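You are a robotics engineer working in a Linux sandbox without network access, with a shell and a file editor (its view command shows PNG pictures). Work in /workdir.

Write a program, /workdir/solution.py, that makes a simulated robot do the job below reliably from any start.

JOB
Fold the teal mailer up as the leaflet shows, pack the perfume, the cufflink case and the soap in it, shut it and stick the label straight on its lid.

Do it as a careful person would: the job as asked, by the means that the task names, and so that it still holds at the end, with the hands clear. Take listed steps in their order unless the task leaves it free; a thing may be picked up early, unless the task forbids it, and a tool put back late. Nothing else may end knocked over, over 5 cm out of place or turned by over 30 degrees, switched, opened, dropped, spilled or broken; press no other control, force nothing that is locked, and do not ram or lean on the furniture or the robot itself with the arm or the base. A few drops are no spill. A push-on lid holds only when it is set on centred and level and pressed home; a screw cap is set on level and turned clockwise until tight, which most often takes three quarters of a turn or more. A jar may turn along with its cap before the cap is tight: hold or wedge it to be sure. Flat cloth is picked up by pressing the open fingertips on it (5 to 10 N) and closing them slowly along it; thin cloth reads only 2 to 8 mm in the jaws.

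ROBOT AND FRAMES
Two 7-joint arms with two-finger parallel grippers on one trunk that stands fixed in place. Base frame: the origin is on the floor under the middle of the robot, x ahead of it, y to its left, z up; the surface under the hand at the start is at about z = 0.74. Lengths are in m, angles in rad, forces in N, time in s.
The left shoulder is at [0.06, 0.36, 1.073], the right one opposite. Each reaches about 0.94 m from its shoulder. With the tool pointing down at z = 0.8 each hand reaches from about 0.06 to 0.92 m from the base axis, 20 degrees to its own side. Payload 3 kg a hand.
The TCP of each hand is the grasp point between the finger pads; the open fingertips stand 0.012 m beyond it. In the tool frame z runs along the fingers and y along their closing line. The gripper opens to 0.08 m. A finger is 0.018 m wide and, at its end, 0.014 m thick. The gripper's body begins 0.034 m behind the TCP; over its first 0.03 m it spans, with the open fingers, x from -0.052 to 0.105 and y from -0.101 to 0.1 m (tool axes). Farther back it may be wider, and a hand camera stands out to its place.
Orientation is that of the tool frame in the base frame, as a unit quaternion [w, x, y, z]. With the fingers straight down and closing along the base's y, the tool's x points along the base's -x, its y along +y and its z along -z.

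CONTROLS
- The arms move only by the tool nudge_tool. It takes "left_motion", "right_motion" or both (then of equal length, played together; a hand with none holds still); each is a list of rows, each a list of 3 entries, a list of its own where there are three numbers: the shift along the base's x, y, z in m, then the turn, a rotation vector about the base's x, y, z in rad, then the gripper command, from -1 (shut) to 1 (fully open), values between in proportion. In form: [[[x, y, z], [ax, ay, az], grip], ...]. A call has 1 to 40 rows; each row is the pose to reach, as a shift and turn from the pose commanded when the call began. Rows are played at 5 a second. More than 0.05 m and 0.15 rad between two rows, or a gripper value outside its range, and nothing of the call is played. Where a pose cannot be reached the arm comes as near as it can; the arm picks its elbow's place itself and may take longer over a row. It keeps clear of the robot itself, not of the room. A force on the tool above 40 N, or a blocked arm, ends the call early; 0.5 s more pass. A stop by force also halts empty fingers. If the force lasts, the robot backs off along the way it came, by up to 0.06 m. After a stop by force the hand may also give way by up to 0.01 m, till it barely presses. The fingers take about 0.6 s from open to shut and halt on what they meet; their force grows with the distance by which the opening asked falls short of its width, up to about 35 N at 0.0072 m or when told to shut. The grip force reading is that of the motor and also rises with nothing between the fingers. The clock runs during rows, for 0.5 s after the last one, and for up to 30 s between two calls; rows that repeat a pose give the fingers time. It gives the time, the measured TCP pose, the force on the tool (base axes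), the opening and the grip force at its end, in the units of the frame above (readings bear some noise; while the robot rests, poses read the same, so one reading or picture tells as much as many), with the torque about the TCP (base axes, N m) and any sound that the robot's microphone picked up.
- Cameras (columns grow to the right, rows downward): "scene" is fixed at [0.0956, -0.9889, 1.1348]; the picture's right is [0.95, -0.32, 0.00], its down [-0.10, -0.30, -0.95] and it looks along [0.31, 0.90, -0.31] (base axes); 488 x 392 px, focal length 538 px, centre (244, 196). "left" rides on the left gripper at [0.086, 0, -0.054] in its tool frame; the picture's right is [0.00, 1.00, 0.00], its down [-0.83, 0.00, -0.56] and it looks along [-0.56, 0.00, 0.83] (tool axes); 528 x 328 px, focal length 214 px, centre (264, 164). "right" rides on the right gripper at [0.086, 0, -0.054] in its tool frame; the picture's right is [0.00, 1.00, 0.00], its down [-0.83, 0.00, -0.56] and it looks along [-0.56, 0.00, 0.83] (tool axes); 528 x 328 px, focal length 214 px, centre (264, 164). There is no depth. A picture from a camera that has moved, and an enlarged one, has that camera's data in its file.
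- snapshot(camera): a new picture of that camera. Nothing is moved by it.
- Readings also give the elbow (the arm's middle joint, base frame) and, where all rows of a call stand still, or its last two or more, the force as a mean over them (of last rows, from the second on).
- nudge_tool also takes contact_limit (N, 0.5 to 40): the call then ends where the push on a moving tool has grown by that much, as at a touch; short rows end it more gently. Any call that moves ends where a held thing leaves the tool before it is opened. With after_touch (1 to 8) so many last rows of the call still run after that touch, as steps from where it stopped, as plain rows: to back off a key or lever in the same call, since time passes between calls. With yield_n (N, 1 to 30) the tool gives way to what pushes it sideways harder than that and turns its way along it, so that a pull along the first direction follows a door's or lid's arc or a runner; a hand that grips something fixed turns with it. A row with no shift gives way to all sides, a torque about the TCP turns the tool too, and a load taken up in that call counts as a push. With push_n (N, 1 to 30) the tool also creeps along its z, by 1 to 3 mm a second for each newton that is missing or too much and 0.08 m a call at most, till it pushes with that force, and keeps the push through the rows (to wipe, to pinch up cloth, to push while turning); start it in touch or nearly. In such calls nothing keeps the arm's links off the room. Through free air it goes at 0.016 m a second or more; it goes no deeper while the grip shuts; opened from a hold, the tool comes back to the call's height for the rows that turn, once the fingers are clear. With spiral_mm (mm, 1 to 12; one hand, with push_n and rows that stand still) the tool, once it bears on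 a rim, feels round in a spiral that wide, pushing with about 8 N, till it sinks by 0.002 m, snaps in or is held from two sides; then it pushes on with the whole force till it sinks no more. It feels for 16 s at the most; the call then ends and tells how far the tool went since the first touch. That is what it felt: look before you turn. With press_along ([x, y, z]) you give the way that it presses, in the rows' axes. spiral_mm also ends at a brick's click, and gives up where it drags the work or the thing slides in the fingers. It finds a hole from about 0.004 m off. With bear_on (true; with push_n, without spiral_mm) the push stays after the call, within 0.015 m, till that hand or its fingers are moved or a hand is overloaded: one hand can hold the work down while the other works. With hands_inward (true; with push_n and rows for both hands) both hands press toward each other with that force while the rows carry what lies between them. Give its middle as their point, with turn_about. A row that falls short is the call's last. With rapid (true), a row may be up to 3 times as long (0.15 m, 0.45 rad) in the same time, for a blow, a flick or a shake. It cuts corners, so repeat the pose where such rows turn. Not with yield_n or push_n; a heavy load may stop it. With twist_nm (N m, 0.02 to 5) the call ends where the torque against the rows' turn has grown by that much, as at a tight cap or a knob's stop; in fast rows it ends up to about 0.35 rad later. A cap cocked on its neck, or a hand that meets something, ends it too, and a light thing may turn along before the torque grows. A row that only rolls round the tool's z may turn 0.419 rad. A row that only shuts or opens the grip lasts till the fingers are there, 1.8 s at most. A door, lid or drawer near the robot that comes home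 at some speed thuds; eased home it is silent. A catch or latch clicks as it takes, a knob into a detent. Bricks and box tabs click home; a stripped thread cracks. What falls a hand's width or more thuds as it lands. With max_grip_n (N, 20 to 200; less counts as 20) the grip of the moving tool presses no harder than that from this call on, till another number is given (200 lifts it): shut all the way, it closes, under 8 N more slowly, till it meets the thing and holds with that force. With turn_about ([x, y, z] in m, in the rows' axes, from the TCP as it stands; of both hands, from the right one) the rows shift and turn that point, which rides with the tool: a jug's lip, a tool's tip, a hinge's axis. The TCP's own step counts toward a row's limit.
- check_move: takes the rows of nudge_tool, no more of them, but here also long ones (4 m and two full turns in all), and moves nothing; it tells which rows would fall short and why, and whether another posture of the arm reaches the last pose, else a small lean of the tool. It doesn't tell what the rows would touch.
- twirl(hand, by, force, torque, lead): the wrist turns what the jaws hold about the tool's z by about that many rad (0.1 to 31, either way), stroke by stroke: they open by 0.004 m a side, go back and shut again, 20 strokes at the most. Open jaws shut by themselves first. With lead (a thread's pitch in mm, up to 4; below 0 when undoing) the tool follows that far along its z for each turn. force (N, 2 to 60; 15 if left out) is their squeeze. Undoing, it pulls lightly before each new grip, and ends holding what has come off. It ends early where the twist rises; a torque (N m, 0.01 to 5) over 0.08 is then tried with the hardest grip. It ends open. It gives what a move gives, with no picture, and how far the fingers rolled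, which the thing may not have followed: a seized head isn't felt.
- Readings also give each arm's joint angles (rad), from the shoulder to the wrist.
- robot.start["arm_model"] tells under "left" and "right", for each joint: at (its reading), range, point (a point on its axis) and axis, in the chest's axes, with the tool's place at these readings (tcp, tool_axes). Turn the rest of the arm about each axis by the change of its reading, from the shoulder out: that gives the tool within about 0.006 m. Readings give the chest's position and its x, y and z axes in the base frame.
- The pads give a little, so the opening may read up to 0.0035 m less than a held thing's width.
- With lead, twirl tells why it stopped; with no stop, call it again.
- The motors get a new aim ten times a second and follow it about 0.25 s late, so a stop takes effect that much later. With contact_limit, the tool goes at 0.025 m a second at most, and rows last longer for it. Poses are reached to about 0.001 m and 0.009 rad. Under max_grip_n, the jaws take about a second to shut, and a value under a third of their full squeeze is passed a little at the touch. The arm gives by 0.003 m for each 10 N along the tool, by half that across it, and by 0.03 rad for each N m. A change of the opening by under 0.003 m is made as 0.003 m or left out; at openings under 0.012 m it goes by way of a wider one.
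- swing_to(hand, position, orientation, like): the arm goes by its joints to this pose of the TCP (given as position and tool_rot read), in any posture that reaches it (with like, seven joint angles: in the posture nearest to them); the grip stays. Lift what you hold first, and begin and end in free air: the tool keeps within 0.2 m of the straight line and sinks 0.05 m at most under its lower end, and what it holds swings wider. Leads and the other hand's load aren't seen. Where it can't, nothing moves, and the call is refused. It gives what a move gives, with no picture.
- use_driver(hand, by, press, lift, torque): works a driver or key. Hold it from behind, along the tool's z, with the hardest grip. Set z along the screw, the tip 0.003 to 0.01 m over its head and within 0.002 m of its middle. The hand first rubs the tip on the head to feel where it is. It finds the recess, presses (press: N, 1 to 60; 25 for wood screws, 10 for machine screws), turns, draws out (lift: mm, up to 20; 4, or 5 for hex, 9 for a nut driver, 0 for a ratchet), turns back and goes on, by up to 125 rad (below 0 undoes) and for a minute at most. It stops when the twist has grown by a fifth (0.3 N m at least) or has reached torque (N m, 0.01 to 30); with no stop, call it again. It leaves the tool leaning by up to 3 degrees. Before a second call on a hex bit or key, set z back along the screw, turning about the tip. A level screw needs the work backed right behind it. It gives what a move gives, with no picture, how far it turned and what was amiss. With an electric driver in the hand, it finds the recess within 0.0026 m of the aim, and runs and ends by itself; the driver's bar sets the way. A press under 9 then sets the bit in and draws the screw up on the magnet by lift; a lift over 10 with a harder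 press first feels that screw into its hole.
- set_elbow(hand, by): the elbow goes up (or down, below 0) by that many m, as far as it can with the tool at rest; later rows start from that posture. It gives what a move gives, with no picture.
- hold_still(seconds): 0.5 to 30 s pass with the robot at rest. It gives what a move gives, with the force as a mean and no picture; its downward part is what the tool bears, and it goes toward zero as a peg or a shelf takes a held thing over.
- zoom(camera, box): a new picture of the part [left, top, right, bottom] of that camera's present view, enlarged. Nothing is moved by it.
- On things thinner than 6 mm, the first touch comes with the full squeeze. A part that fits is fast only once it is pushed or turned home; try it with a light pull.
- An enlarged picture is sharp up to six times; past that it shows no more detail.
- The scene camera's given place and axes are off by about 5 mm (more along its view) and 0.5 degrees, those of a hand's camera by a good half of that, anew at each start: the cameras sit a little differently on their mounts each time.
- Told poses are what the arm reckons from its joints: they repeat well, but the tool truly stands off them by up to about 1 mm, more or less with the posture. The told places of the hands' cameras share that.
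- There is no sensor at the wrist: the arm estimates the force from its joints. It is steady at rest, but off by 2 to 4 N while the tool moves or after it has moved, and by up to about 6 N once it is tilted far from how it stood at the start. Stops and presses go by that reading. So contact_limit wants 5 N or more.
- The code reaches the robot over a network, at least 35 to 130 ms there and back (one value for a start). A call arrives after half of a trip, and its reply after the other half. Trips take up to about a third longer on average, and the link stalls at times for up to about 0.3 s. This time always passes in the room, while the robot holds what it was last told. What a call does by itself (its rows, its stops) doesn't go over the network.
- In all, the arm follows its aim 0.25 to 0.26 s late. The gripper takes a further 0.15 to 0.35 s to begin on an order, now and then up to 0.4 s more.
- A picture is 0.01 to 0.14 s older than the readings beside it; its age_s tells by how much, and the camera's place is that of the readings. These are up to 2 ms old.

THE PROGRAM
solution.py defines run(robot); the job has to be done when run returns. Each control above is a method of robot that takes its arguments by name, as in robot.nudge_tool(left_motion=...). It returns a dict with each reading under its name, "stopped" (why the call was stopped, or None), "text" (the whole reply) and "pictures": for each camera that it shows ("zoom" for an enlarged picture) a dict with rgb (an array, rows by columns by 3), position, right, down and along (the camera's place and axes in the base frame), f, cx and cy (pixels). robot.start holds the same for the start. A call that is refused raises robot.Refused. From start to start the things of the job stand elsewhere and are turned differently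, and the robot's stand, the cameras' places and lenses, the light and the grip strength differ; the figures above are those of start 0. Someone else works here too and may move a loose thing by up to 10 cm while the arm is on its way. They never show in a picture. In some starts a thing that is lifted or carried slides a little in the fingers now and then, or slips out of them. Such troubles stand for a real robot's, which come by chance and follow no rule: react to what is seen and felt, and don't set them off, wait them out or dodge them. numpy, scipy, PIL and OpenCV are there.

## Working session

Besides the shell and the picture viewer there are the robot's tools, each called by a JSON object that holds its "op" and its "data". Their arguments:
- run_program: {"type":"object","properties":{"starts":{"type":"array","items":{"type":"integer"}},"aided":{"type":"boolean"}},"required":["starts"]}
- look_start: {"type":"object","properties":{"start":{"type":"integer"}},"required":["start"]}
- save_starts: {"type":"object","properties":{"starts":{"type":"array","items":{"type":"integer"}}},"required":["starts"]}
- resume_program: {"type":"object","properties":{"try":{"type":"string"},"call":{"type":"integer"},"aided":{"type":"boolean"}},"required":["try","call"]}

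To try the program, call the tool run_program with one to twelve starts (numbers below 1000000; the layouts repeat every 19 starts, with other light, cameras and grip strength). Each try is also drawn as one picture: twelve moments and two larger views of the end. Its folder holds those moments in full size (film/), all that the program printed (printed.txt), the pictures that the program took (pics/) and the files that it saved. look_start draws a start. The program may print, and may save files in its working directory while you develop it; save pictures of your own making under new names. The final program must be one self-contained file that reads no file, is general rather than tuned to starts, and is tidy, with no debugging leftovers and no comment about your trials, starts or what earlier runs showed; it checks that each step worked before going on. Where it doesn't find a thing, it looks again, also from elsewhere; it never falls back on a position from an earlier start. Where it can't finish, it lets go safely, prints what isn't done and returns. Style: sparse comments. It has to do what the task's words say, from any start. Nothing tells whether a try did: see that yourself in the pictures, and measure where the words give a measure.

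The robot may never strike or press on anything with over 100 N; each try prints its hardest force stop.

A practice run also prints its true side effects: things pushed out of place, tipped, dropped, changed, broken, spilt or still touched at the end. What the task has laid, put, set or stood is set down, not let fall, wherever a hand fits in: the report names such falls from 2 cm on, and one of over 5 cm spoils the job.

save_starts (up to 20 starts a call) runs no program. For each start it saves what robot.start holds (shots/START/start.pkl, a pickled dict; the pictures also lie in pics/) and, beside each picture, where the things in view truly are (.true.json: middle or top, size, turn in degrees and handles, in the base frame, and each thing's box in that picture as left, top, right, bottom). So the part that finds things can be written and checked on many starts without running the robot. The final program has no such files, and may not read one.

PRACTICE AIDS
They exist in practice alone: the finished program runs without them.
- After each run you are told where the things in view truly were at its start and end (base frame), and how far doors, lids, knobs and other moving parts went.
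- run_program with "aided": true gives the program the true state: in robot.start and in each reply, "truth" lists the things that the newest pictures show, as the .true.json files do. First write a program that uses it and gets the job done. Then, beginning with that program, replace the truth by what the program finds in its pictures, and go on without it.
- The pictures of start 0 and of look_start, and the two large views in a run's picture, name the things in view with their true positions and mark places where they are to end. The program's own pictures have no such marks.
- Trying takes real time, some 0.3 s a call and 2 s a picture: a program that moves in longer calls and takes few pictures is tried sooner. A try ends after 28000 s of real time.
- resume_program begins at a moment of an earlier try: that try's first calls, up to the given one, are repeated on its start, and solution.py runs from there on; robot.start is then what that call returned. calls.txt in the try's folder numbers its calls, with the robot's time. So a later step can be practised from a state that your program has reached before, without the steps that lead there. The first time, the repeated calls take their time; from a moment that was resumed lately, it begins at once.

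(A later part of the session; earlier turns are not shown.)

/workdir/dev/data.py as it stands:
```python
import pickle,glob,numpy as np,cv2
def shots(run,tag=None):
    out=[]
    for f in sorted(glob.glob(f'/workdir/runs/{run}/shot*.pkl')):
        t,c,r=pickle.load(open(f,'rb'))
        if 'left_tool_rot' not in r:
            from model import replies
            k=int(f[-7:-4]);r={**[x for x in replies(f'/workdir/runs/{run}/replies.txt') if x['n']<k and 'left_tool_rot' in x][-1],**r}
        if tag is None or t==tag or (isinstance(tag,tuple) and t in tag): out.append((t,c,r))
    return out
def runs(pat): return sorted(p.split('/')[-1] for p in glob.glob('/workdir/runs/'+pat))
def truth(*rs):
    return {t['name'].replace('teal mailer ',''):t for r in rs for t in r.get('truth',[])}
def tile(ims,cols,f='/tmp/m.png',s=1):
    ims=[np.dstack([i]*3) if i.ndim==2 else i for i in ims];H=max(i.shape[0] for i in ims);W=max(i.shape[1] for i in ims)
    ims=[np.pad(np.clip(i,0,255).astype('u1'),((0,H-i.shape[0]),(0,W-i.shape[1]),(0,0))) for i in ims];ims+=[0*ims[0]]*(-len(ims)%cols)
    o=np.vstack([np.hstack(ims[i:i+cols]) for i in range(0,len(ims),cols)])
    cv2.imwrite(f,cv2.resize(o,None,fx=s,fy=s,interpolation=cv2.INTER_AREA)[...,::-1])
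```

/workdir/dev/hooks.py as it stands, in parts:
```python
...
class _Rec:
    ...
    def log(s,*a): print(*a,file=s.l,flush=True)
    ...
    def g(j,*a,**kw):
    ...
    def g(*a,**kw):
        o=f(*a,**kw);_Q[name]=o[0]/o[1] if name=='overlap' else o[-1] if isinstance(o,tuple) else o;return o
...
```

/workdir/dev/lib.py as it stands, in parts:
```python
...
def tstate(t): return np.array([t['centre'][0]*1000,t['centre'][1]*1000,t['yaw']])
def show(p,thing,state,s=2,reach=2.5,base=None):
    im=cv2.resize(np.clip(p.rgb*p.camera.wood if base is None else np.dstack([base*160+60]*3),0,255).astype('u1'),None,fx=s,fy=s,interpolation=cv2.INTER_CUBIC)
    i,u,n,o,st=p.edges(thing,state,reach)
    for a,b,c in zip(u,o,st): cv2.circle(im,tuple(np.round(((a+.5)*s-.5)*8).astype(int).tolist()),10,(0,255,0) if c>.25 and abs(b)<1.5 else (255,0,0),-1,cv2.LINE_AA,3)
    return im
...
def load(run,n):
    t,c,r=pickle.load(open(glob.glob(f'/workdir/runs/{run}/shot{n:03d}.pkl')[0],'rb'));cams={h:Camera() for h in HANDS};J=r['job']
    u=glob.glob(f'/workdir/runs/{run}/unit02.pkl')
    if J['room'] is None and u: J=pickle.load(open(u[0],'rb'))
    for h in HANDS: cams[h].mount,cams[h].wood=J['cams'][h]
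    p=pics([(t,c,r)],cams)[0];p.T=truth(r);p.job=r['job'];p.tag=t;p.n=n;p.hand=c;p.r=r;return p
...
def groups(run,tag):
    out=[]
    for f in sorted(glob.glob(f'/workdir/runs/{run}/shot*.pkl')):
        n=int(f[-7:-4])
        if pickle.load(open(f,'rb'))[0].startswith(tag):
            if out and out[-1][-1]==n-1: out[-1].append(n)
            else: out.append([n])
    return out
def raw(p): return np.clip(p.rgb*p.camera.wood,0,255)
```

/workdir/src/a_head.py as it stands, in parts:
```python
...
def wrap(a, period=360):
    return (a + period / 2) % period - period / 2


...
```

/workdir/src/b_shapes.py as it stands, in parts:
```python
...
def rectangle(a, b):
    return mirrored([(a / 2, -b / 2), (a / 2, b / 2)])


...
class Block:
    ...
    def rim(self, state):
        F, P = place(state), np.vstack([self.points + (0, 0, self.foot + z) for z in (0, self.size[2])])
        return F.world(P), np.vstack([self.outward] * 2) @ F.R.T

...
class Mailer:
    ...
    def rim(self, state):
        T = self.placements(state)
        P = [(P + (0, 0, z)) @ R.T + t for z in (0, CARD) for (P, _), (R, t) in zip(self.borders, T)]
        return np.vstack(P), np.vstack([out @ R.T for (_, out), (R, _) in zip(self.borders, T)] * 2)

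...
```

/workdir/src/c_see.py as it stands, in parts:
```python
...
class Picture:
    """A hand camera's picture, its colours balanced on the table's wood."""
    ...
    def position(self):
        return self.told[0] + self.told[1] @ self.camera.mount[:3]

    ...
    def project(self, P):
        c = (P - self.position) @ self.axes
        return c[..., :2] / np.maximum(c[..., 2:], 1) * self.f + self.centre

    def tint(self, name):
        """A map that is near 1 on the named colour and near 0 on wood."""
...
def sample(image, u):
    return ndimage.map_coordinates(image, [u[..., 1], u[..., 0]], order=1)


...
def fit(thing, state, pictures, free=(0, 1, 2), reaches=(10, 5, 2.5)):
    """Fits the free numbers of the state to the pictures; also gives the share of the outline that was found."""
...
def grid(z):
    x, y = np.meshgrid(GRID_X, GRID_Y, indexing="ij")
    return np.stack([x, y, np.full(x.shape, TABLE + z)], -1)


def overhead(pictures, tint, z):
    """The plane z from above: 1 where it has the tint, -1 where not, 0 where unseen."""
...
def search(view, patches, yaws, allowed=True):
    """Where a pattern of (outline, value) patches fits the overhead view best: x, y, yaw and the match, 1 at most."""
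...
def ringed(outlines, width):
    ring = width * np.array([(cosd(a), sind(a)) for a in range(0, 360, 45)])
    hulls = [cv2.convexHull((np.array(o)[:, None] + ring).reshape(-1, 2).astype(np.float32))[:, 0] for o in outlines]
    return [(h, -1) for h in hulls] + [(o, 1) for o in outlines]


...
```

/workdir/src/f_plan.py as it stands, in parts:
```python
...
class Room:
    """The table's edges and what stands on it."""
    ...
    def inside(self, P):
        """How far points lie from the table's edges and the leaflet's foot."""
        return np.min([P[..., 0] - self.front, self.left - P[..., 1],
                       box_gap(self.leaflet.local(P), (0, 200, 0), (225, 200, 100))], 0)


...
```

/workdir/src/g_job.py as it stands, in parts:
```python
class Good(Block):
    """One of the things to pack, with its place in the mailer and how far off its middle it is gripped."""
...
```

{"op": "resume_program", "data": {"try": "067_start30", "call": 149, "aided": true}}

```text
start 30: the program ran to its end; ended at 597 s after 147 calls; force stops 0; side effects: none; picture: runs/068_start30/film.png
truly, at the start (base frame, m): teal mailer middle [0.422, 0.006, 0.741], turned -109.0 degrees; perfume middle [0.517, 0.285, 0.751], turned 5.0 degrees; teal mailer inside top [0.426, 0.005, 0.743], turned -109.0 degrees; cufflink case middle [0.402, 0.272, 0.75], turned 68.0 degrees; soap middle [0.607, 0.198, 0.749], turned 39.0 degrees; label middle [0.443, -0.446, 0.815], turned -89.0 degrees; teal mailer left inner wall middle [0.485, 0.184, 0.741], turned to 0.0 degrees (shut 90.0, open 0.0); teal mailer left wall top middle [0.474, 0.153, 0.741], turned to 0.0 degrees (shut 90.0, open 0.0); teal mailer right lid wing middle [0.557, -0.149, 0.741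], turned to 0.0 degrees (shut 90.0, open 0.0); teal mailer right back ear middle [0.468, -0.13, 0.741], turned to 0.0 degrees (shut 90.0, open 0.0); teal mailer left outer wall middle [0.463, 0.121, 0.741], turned to -0.0 degrees (shut 90.0, open 0.0); teal mailer lid middle [0.59, -0.052, 0.741], turned to -0.0 degrees (shut 90.0, open 0.0); teal mailer back wall middle [0.507, -0.023, 0.741], turned to -0.0 degrees (shut 90.0, open 0.0); teal mailer left back ear middle [0.543, 0.084, 0.741], turned to 0.0 degrees (shut 90.0, open 0.0); teal mailer left front ear middle [0.377, 0.143, 0.741], turned to -0.0 degrees (shut 90.0, open 0.0); leaflet middle [0.806, 0.211, 0.873], turned -91.0 degrees
truly, at the end (base frame, m): teal mailer middle [0.509, 0.0, 0.741], turned -93.0 degrees; perfume middle [0.512, 0.038, 0.754], turned -1.0 degrees; teal mailer inside top [0.513, 0.0, 0.743], turned -93.0 degrees; cufflink case middle [0.422, 0.31, 0.75], turned 90.0 degrees; soap middle [0.641, 0.35, 0.749], turned 90.0 degrees; label middle [0.443, -0.446, 0.815], turned -89.0 degrees; teal mailer right lid wing middle [0.566, -0.105, 0.861], turned to -1.3 degrees (shut 90.0, open 0.0); teal mailer right wall top middle [0.504, -0.087, 0.803], turned to 78.3 degrees (shut 90.0, open 0.0); teal mailer tuck flap middle [0.572, -0.003, 0.944], turned to 1.3 degrees (shut 90.0, open 0.0); teal mailer right outer wall middle [0.504, -0.09, 0.772], turned to 89.7 degrees (shut 90.0, open 0.0); teal mailer right inner wall middle [0.504, -0.083, 0.774], turned to 100.9 degrees (shut 90.0, open 0.0); teal mailer lid middle [0.571, -0.003, 0.86], turned to -0.8 degrees (shut 90.0, open 0.0); teal mailer front wall middle [0.45, 0.004, 0.772], turned to 89.8 degrees (shut 90.0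, open 0.0); teal mailer back wall middle [0.568, -0.003, 0.772], turned to 89.1 degrees (shut 90.0, open 0.0); teal mailer left lid wing middle [0.569, 0.098, 0.861], turned to 17.5 degrees (shut 90.0, open 0.0); teal mailer left wall top middle [0.514, 0.088, 0.803], turned to 78.2 degrees (shut 90.0, open 0.0)
truly, parts that move: teal mailer left inner wall turns from 90 (shut) to 0 (open) degrees: 0 at the start, 0 to 125.4 on the way, 101 at the end; teal mailer left wall top turns from 90 (shut) to 0 (open) degrees: 0 at the start, 0 to 79.6 on the way, 78.2 at the end; teal mailer right lid wing turns from 90 (shut) to 0 (open) degrees: 0 at the start, -1.3 to 0.1 on the way, -1.3 at the end; teal mailer right back ear turns from 90 (shut) to 0 (open) degrees: 0 at the start, -18.9 to 139.3 on the way, 89.5 at the end; teal mailer left outer wall turns from 90 (shut) to 0 (open) degrees: -0 at the start, -0 to 90.4 on the way, 89.7 at the end; teal mailer lid turns from 90 (shut) to 0 (open) degrees: -0 at the start, -2 to 5.3 on the way, -0.8 at the end; teal mailer back wall turns from 90 (shut) to 0 (open) degrees: -0 at the start, -0 to 144.6 on the way, 89.1 at the end; teal mailer left back ear turns from 90 (shut) to 0 (open) degrees: 0 at the start, -18.9 to 133.4 on the way, 89.5 at the end
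Not done: pack it, shut it, label it (the cufflink case cannot be found).
15:the cufflink case could  t=597
```

```bash
cd /workdir; cat > lg <<'E'
#!/bin/bash
# ./lg run from_unit to_unit : log without bare moves
f=$(ls -d /workdir/runs/$1)/log.txt; sed -n "/^#### unit ${2:-1} /,/^#### unit ${3:-99} /p" $f | grep -v '^[0-9]* [0-9]*s [a-z_+0-9]* *\([lr]F=[-0-9,]* *\)\?$' | sed 's/cpu=[0-9.]* //;s/the force on the tool passed its limit //;s/(the readings.*//' | cut -c1-${4:-170}
E
chmod +x lg; sed -n '/unit 9/,/unit 11/p' runs/068_start30/log.txt | grep -v "look+" | cut -c1-150; ./lg '068*' 11 16 | head -70
```

```text
#### unit 9 curl_side call 149
150 300s curl_side+8 rF=-2,-1,9  
151 302s feel_edge+2 lF=-2,1,7 rF=-3,-1,8  
152 304s feel_edge+4 rF=-3,-4,7  
153 308s curl_side+10 rF=-1,-5,8  LIW=38 LWT=2 LBE=72 
154 318s curl_side+11 rF=-3,-2,7  LFE=87 LIW=25 LOW=60 LBE=77 
155 320s curl_side+11 rF=-2,-1,7  LFE=86 LIW=28 LOW=44 LBE=72 
  >look 508,-1,-90 share=0.75 ov=0.92 cpu=0.3 err=1.8,0.1,0.1 LFE:79/86
#### unit 10 <lambda> call 160
161 331s lock_side+13 rF=-2,-0,7  
162 334s swing_to   
163 335s lock_side+15   LIW=36 LWT=4 LOW=50 
164 338s lock_side+16   LFE=89 LIW=46 LWT=6 LOW=88 LBE=89 
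165 340s lock_side+17 rF=-2,-4,8  LIW=63 LWT=12 LOW=90 LBE=91 
166 342s free_wall+3   FW=86 
167 346s lock_side+21   LIW=65 
168 349s lock_side+22   mailer=502,-1,742,-92,0 BW=89 LLW=7 LID=2 
169 352s lock_side+23 lF=1,-3,8  mailer=504,-1,741,-91,0 LLW=14 LIW=125 LWT=47 
170 355s lock_side+24 lF=-1,1,13  mailer=506,-1,741,-90,0 LLW=12 LIW=119 LWT=59 TF=2 
171 356s lock_side+28 lF=-4,2,13  LIW=110 LWT=70 
172 357s lock_side+28 lF=-1,3,13  LLW=15 LIW=107 LWT=74 
173 358s lock_side+28 lF=-1,4,16  LIW=101 LWT=80 !! heard: click, click
174 359s lock_side+29   LLW=12 
175 363s lock_side+30   mailer=504,1,741,-92,0 LLW=16 
176 367s lock_side+32   
  >look 506,1,-93 share=0.69 ov=0.85 cpu=0.6 err=2.5,-0.9,-0.8 LFE:84/90 LBE:83/90 LWT:85/78 LIW:-61/101
  !! CHEAT left inner
#### unit 11 fold_ears call 185
#### unit 11 fold_ears call 185
188 387s pinch_wall+5   FW=90 
189 389s pinch_wall+6 lF=-1,-0,10  mailer=505,0,742,-90,0 
  >look 507,1,-91 share=0.72 ov=0.92 err=2.5,0.5,-0.9 LFE:84/90 LBE:83/90 LWT:85/78
198 408s fold_ears+10 lF=-0,-0,13  RBE=139 
199 412s fold_ears+11 lF=-0,0,12  RBE=76 
203 425s fold_ears+10 lF=-0,2,10  RFE=145 
204 429s fold_ears+11 lF=-0,3,10  RFE=78 
205 431s look+7 lF=1,-0,10  LID=-1 
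  >look 507,0,-91 share=0.79 ov=0.93 err=1.2,0.5,-0.6 LFE:84/90 LBE:83/90 LWT:85/78
#### unit 12 curl_side call 210
212 445s feel_edge+2 lF=-0,1,9 rF=-5,-2,7  
213 447s feel_edge+4 lF=-1,3,9  mailer=506,2,742,-90,0 
214 450s curl_side+10 lF=-2,4,8  RWT=2 RIW=38 
215 460s curl_side+11 lF=1,2,9  mailer=506,0,742,-90,1 RFE=87 ROW=60 RIW=27 
216 462s curl_side+11 lF=2,-0,8  ROW=45 RIW=29 
  >look 508,2,-91 share=0.68 ov=0.88 err=1.9,1.8,-0.8 LFE:84/90 LBE:82/90 LWT:85/78 RFE:78/86
#### unit 13 <lambda> call 221
224 477s lock_side+15 lF=2,1,11  ROW=50 RWT=4 RBE=85 RIW=39 
225 481s lock_side+16 lF=1,2,10  RFE=90 ROW=89 RBE=90 RIW=45 
226 482s lock_side+17 lF=-0,2,10  RWT=11 RIW=65 
228 489s lock_side+23   mailer=506,-2,742,-91,0 RWT=50 RIW=123 !! stopped in row 12 (right hand): the held thing left the tool; the commanded pose is now the measured one
230 492s lock_side+24   mailer=507,2,741,-91,0 RWT=58 RIW=120 !! stopped in row 6 (right hand): the held thing left the tool; the commanded pose is now the measured one
232 494s lock_side+28 rF=-4,-2,11  RWT=66 RIW=113 
233 495s lock_side+28 rF=-4,-2,13  RWT=73 RIW=107 
234 496s lock_side+28 rF=-2,-7,15  RWT=79 RIW=102 
235 497s lock_side+28 rF=-5,-8,22  !! heard: click, click
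  >look 510,2,-91 share=0.62 ov=0.90 err=2.6,-0.2,0.0 LID:5/-1 LWT:85/78 LIW:-29/101 RFE:84/90 RWT:85/78 RIW:18/101
  !! CHEAT left inner
  !! CHEAT right inner
#### unit 14 the perfume could not be call 246
  >find perfume 522,370,-179 match=0.68 share=0.20 0.7,0.2,0.7
249 519s pick+5   perfume=586,413,751,0,0 feeder=484,-445,777,-89,0 
  !! Stopped the perfume is not between the fingers
  >look 510,2,-91 share=0.63 ov=0.90 err=2.7,-0.3,0.1 LID:6/-1 LFE:84/90 LBE:84/90 LWT:85/78 LIW:54/101 RFE:84/90 RWT:85/78 RIW:-14/101
  !! CHEAT left inner
  !! CHEAT right inner
  >find perfume 587,414,-0 match=0.68 share=0.61 1.3,1.1,-0.3
  >find perfume 587,413,-0 match=0.72 share=0.19 0.7,0.2,-0.1
266 548s pick+5   leaflet=806,211,873,-91,0 
269 558s stow+6   mailer=509,-4,741,-93,0 perfume=512,38,824,-1,0 LLW=18 
270 560s set_down+1   perfume=512,38,762,-1,0 
271 562s set_down+2   mailer=509,0,741,-93,0 perfume=512,38,754,-1,0 
  >look 512,1,-93 share=0.63 ov=0.78 err=2.6,0.6,-0.3 LID:5/-1 LWT:85/78 LIW:-31/101 RBE:84/90 RWT:85/78
  !! CHEAT left inner
#### unit 15 the cufflink case could  call 282
  >find cufflink case 598,347,-89 match=0.65 share=0.57 -4.2,37.3,1.5
  >find cufflink case 598,347,-89 match=0.56 share=0.18 -4.2,37.3,1.5
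  >find cufflink case 422,311,-91 match=0.87 share=0.36 -0.4,1.1,-1.2
  >find cufflink case 653,343,-2 match=0.68 share=0.43 51.2,33.5,88.0
  >find cufflink case 1039,548,-75 match=0.49 share=0.75 77.3,57.7,15.4
293 592s sight+6   leaflet=868,242,873,-104,0 !! left hand out of reach, approached as far as the arm can: row 7 (row 7: the arm is stretched; short by 0.008 m
  >find cufflink case 1039,548,-75 match=0.45 share=0.14 77.3,57.7,15.4
  >find cufflink case 421,311,-90 match=0.81 share=0.86 -1.4,0.9,-0.5
  !! Trouble the cufflink case cannot be found
```

```bash
cd /workdir && cat > /tmp/v9.py <<'E'
from lib import *
ims=[]
G=sum(groups('068*','sight'),[]);print(G)
for n in G[3:6]:
    p=load('068*',n);ims+=[raw(p),cv2.applyColorMap(np.clip(p.tint('black')*200,0,255).astype('u1'),cv2.COLORMAP_TURBO)[...,::-1]*(0.4+0.6*p.clear[...,None]),cv2.applyColorMap(np.clip(p.tint('grey')*400,0,255).astype('u1'),cv2.COLORMAP_TURBO)[...,::-1]]
tile(ims,3,s=0.9)
E
./py /tmp/v9.py
```

```text
[248, 263, 265, 284, 286, 288, 290, 292, 294, 296]
```

View /tmp/m.png

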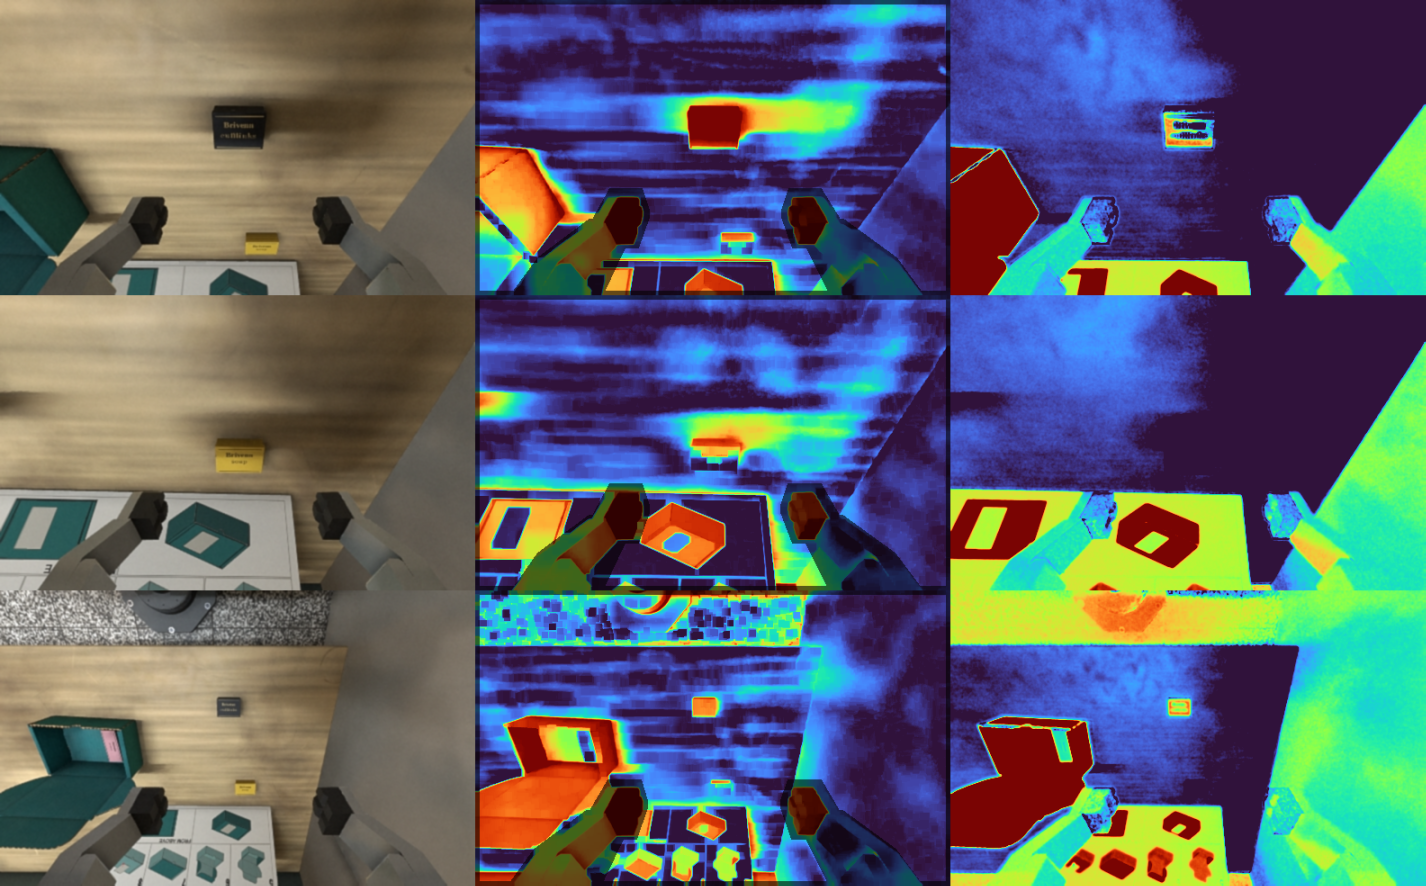

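```bash
cd /workdir && ./ed <<'E'
@@ c_see
                bright = cv2.morphologyEx(bright, cv2.MORPH_OPEN, np.ones((7, 7), np.uint8))
                around = cv2.blur(cv2.morphologyEx(bright, cv2.MORPH_CLOSE, np.ones((75, 75), np.uint8)), (15, 15))
                value = 1.6 * (1 - bright / around)
=>
                hue = np.max([2.8 * R - 1.8 * B, 1.2 * bright - 0.6, 0.1 * bright, 3 * self.tint("teal") - 1.7], 0)
                hue = cv2.morphologyEx(hue, cv2.MORPH_OPEN, np.ones((7, 7), np.uint8))
                value = 1 - hue / cv2.blur(cv2.morphologyEx(hue, cv2.MORPH_CLOSE, np.ones((75, 75), np.uint8)), (15, 15))
E
cat > dev/t_goods.py <<'E'
from lib import *
import sys
GOODS=lambda:[Good("perfume", "pink", (80, 30, 22), (-36, 2, 90)),Good("cufflink case", "black", (50, 40, 20), (23, 19, 0), 10),Good("soap", "yellow", (52, 36, 18), (23, -23, 0))]
def f(b,P,allowed):
    st,match=search(overhead(P,b.tint,.6*b.size[2]),ringed([rectangle(*b.size[:2])],12),range(-180,0,6),allowed)
    st,share=max((fit(b,st+(0,0,t),P) for t in(0,45,90,-45)),key=lambda f:f[1]);return st,match,share
res={}
for run in sum((runs(a) for a in sys.argv[1:]),[]):
    for tag,n in [('wide',g[0]) for g in groups(run,'survey')[:1]]+[('sight',n) for g in groups(run,'sight') for n in g]:
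        p=load(run,n);u=glob.glob(f'runs/{run}/unit*.pkl');room=Room(*pickle.load(open(sorted(u)[-1],'rb'))['room'],None)
        for b in GOODS():
            if b.name not in p.T: continue
            t=tstate(p.T[b.name]);ok=(room.inside(grid(0))>0)&(grid(0)[...,0]<800);d=np.linalg.norm(grid(0)[...,:2]-t[:2],axis=-1)
            kind='wide' if p.position[2]>1050 else 'near'
            if sample(p.clear,p.project(b.rim(t)[0])).min()>.9 and (kind=='wide' or np.linalg.norm(p.position[:2]-t[:2])<130) and p.T[b.name]['centre'][2]<.7525:
                s,m,sh=f(b,[p],ok&(d<60));res.setdefault((b.name,kind),[]).append((*np.abs(wrap(s-t,180)),m,sh,run,n))
            s,m,sh=f(b,[p],ok&(d>75));res.setdefault((b.name,'false'),[]).append((0,0,0,m,sh,run,n))
np.set_printoptions(precision=2)
for k,v in sorted(res.items()):
    A=np.array([x[:5] for x in v])
    if k[1]=='false': print(k,len(v),[(round(float(x[3]),2),round(float(x[4]),2),x[5][1:],x[6]) for x in sorted(v,key=lambda x:-x[3]-x[4])[:3]])
    else: print(k,len(v),'max err',A[:,:3].max(0),'mean',A[:,:3].mean(0),'match',np.sort(A[:,3])[:3],'share',np.sort(A[:,4])[:3],v[A[:,4].argmin()][5:])
E
time ./py dev/t_goods.py '06[678]*'
```

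```text
('cufflink case', 'false') 87 [(0.38, 0.85, '66_start8', 21), (0.41, 0.8, '67_start6', 2), (0.41, 0.8, '66_start6', 2)]
('cufflink case', 'near') 33 max err [ 3.26  5.47 89.51] mean [1.06 0.91 3.09] match [0.66 0.71 0.71] share [0.52 0.55 0.59] ('067_start14', 42)
('cufflink case', 'wide') 14 max err [2.09 1.23 1.13] mean [0.99 0.76 0.45] match [0.76 0.78 0.78] share [0.73 0.75 0.8 ] ('067_start30', 2)
('perfume', 'false') 87 [(0.27, 0.57, '67_start30', 2), (0.27, 0.54, '67_start6', 2), (0.28, 0.45, '67_start30', 30)]
('perfume', 'near') 26 max err [2.16 1.62 1.18] mean [0.97 0.65 0.33] match [0.52 0.52 0.54] share [0.7 0.7 0.7] ('066_start14', 30)
('perfume', 'wide') 12 max err [4.94 2.49 0.59] mean [2.13 1.14 0.29] match [0.56 0.56 0.57] share [1. 1. 1.] ('066_start0', 2)
('soap', 'false') 86 [(0.32, 0.45, '67_start30', 32), (0.32, 0.45, '66_start30', 32), (0.34, 0.41, '67_start30', 40)]
('soap', 'near') 19 max err [2.25 1.75 0.41] mean [0.9  0.51 0.19] match [0.52 0.53 0.58] share [0.91 0.93 0.95] ('066_start14', 19)
('soap', 'wide') 11 max err [2.26 1.91 0.34] mean [1.11 0.81 0.2 ] match [0.47 0.47 0.48] share [1. 1. 1.] ('066_start12', 2)
real	0m23.807s
user	0m22.330s
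sys	0m0.629s
```

```bash
cd /workdir && cat >> dev/t_goods.py <<'E'
ims=[];b=GOODS()[1]
for x in sorted(res['cufflink case','near'],key=lambda x:x[4]-x[2]/50)[:4]:
    p=load(*x[5:]);t=tstate(p.T[b.name]);c=(p.project(np.r_[t[:2],750])*3).astype(int);print(np.array(x[:5]),x[5:])
    ims+=[show(p,b,t,3,base=k)[c[1]-150:c[1]+150,c[0]-150:c[0]+150] for k in(None,p.tint('black'))]
tile(ims,4)
E
./py dev/t_goods.py '06[678]*' | tail -4
```

```text
[ 3.26  5.47 89.51  0.66  0.65] ('067_start6', 40)
[2.22 3.4  0.43 0.72 0.52] ('067_start14', 42)
[2.57 3.8  0.75 0.71 0.55] ('066_start14', 32)
[0.8  0.89 0.31 0.71 0.59] ('067_start0', 12)
```

View /tmp/m.png

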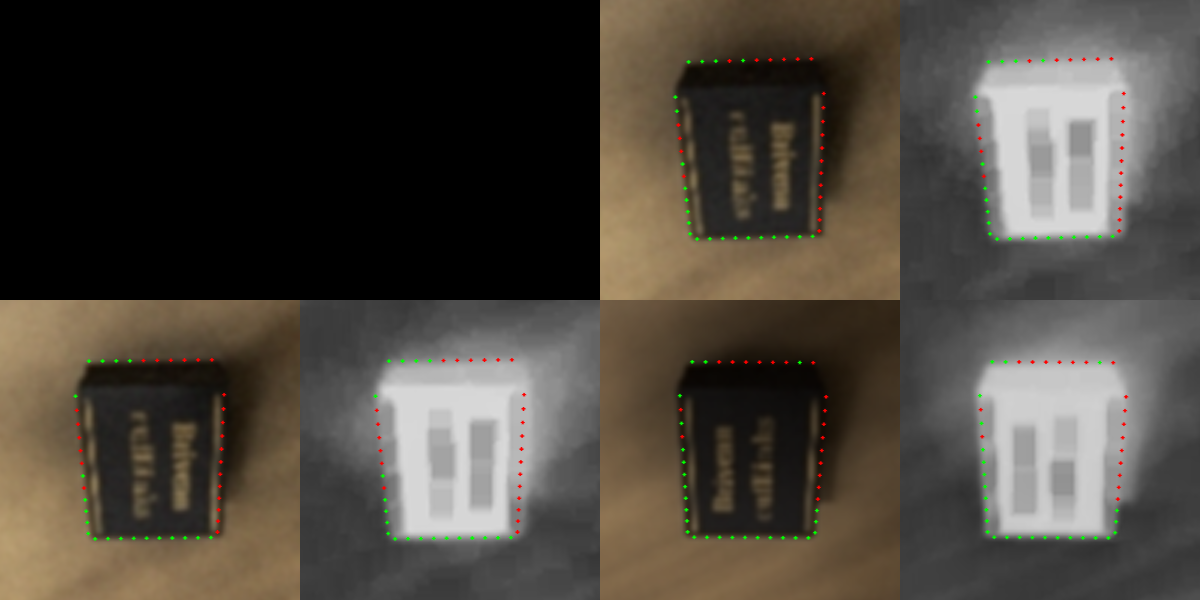

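```bash
cd /workdir && sed -i '/^ims=\[\];b=GOODS/,$d' dev/t_goods.py && cat > /tmp/var.py <<'E'
import sys,lib
from lib import *
K=sys.argv.pop(1);old=Picture.tint
def loss(x,k=7):
    x=cv2.morphologyEx(x,cv2.MORPH_OPEN,np.ones((k,k),np.uint8));return x/cv2.blur(cv2.morphologyEx(x,cv2.MORPH_CLOSE,np.ones((75,75),np.uint8)),(15,15))
def tint(s,name):
    if name=='black' and name not in s.tints:
        R,G,B=cv2.split(s.rgb);bright=(R+G+B)/3;T=3*s.tint('teal')-1.7;M=lambda *a:np.max(a,0)
        s.tints[name]=eval(K,globals()|locals())
    return old(s,name)
Picture.tint=tint;print(K)
exec(open('dev/t_goods.py').read().replace('for b in GOODS():','for b in GOODS()[1:2]:'))
E
(./py /tmp/var.py '1.3*(1-loss(M(1.8*R-0.8*B,T),11))' '06[678]*' > /tmp/o1; ./py /tmp/var.py '-0.55*np.log(loss(M(1.8*R-0.8*B,.3*bright,T),11))' '06[678]*' >> /tmp/o1) & (./py /tmp/var.py '-0.75*np.log(loss(M(R,T),11))' '06[678]*' > /tmp/o2; ./py /tmp/var.py '1.5*(1-loss(M(R,T),11))' '06[678]*' >> /tmp/o2); wait; cat /tmp/o1 /tmp/o2 | sed "s/('cufflink case', //"
```

```text
1.3*(1-loss(M(1.8*R-0.8*B,T),11))
'false') 87 [(0.53, 0.84, '67_start0', 43), (0.54, 0.79, '67_start14', 30), (0.54, 0.75, '66_start14', 19)]
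'near') 33 max err [ 3.41  5.44 89.64] mean [0.9  0.77 3.14] match [0.62 0.65 0.66] share [0.64 0.65 0.68] ('067_start7', 47)
'wide') 14 max err [1.84 1.36 1.03] mean [1.04 0.84 0.33] match [0.77 0.78 0.78] share [0.82 0.82 0.82] ('066_start6', 2)
-0.55*np.log(loss(M(1.8*R-0.8*B,.3*bright,T),11))
'false') 87 [(0.52, 0.88, '67_start7', 2), (0.49, 0.8, '67_start0', 43), (0.56, 0.73, '68_start30', 288)]
'near') 33 max err [2.96 4.09 1.03] mean [1.13 0.73 0.42] match [0.58 0.79 0.79] share [0.52 0.68 0.68] ('067_start0', 33)
'wide') 14 max err [4.31 1.51 7.48] mean [1.57 0.85 2.9 ] match [0.71 0.74 0.75] share [0.7  0.7  0.73] ('067_start14', 2)
-0.75*np.log(loss(M(R,T),11))
'false') 87 [(0.44, 0.95, '67_start6', 2), (0.44, 0.95, '66_start6', 2), (0.52, 0.85, '66_start8', 21)]
'near') 33 max err [2.79 3.82 9.95] mean [1.05 0.7  0.65] match [0.34 0.69 0.7 ] share [0.55 0.61 0.66] ('067_start0', 33)
'wide') 14 max err [2.44 1.77 5.15] mean [1.17 0.89 1.28] match [0.7  0.7  0.77] share [0.77 0.82 0.82] ('067_start14', 2)
1.5*(1-loss(M(R,T),11))
'false') 87 [(0.53, 0.77, '66_start8', 21), (0.66, 0.61, '66_start8', 2), (0.56, 0.7, '67_start14', 30)]
'near') 33 max err [ 3.51  5.5  89.74] mean [0.91 0.62 3.12] match [0.59 0.59 0.59] share [0.61 0.64 0.65] ('067_start7', 47)
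'wide') 14 max err [1.91 1.63 1.16] mean [1.05 0.96 0.58] match [0.67 0.75 0.75] share [0.89 0.91 0.95] ('067_start14', 2)
```

```bash
cd /workdir; ls; wc -l src/*
```

```text
build
dev
ed
fk
last
lg
mk
pics
py
runs
shots
solution.py
src
start0
zs
  122 src/a_head.py
  147 src/b_shapes.py
  206 src/c_see.py
  210 src/d_arms.py
  297 src/e_steps.py
  139 src/f_plan.py
  353 src/g_job.py
 1474 total
```

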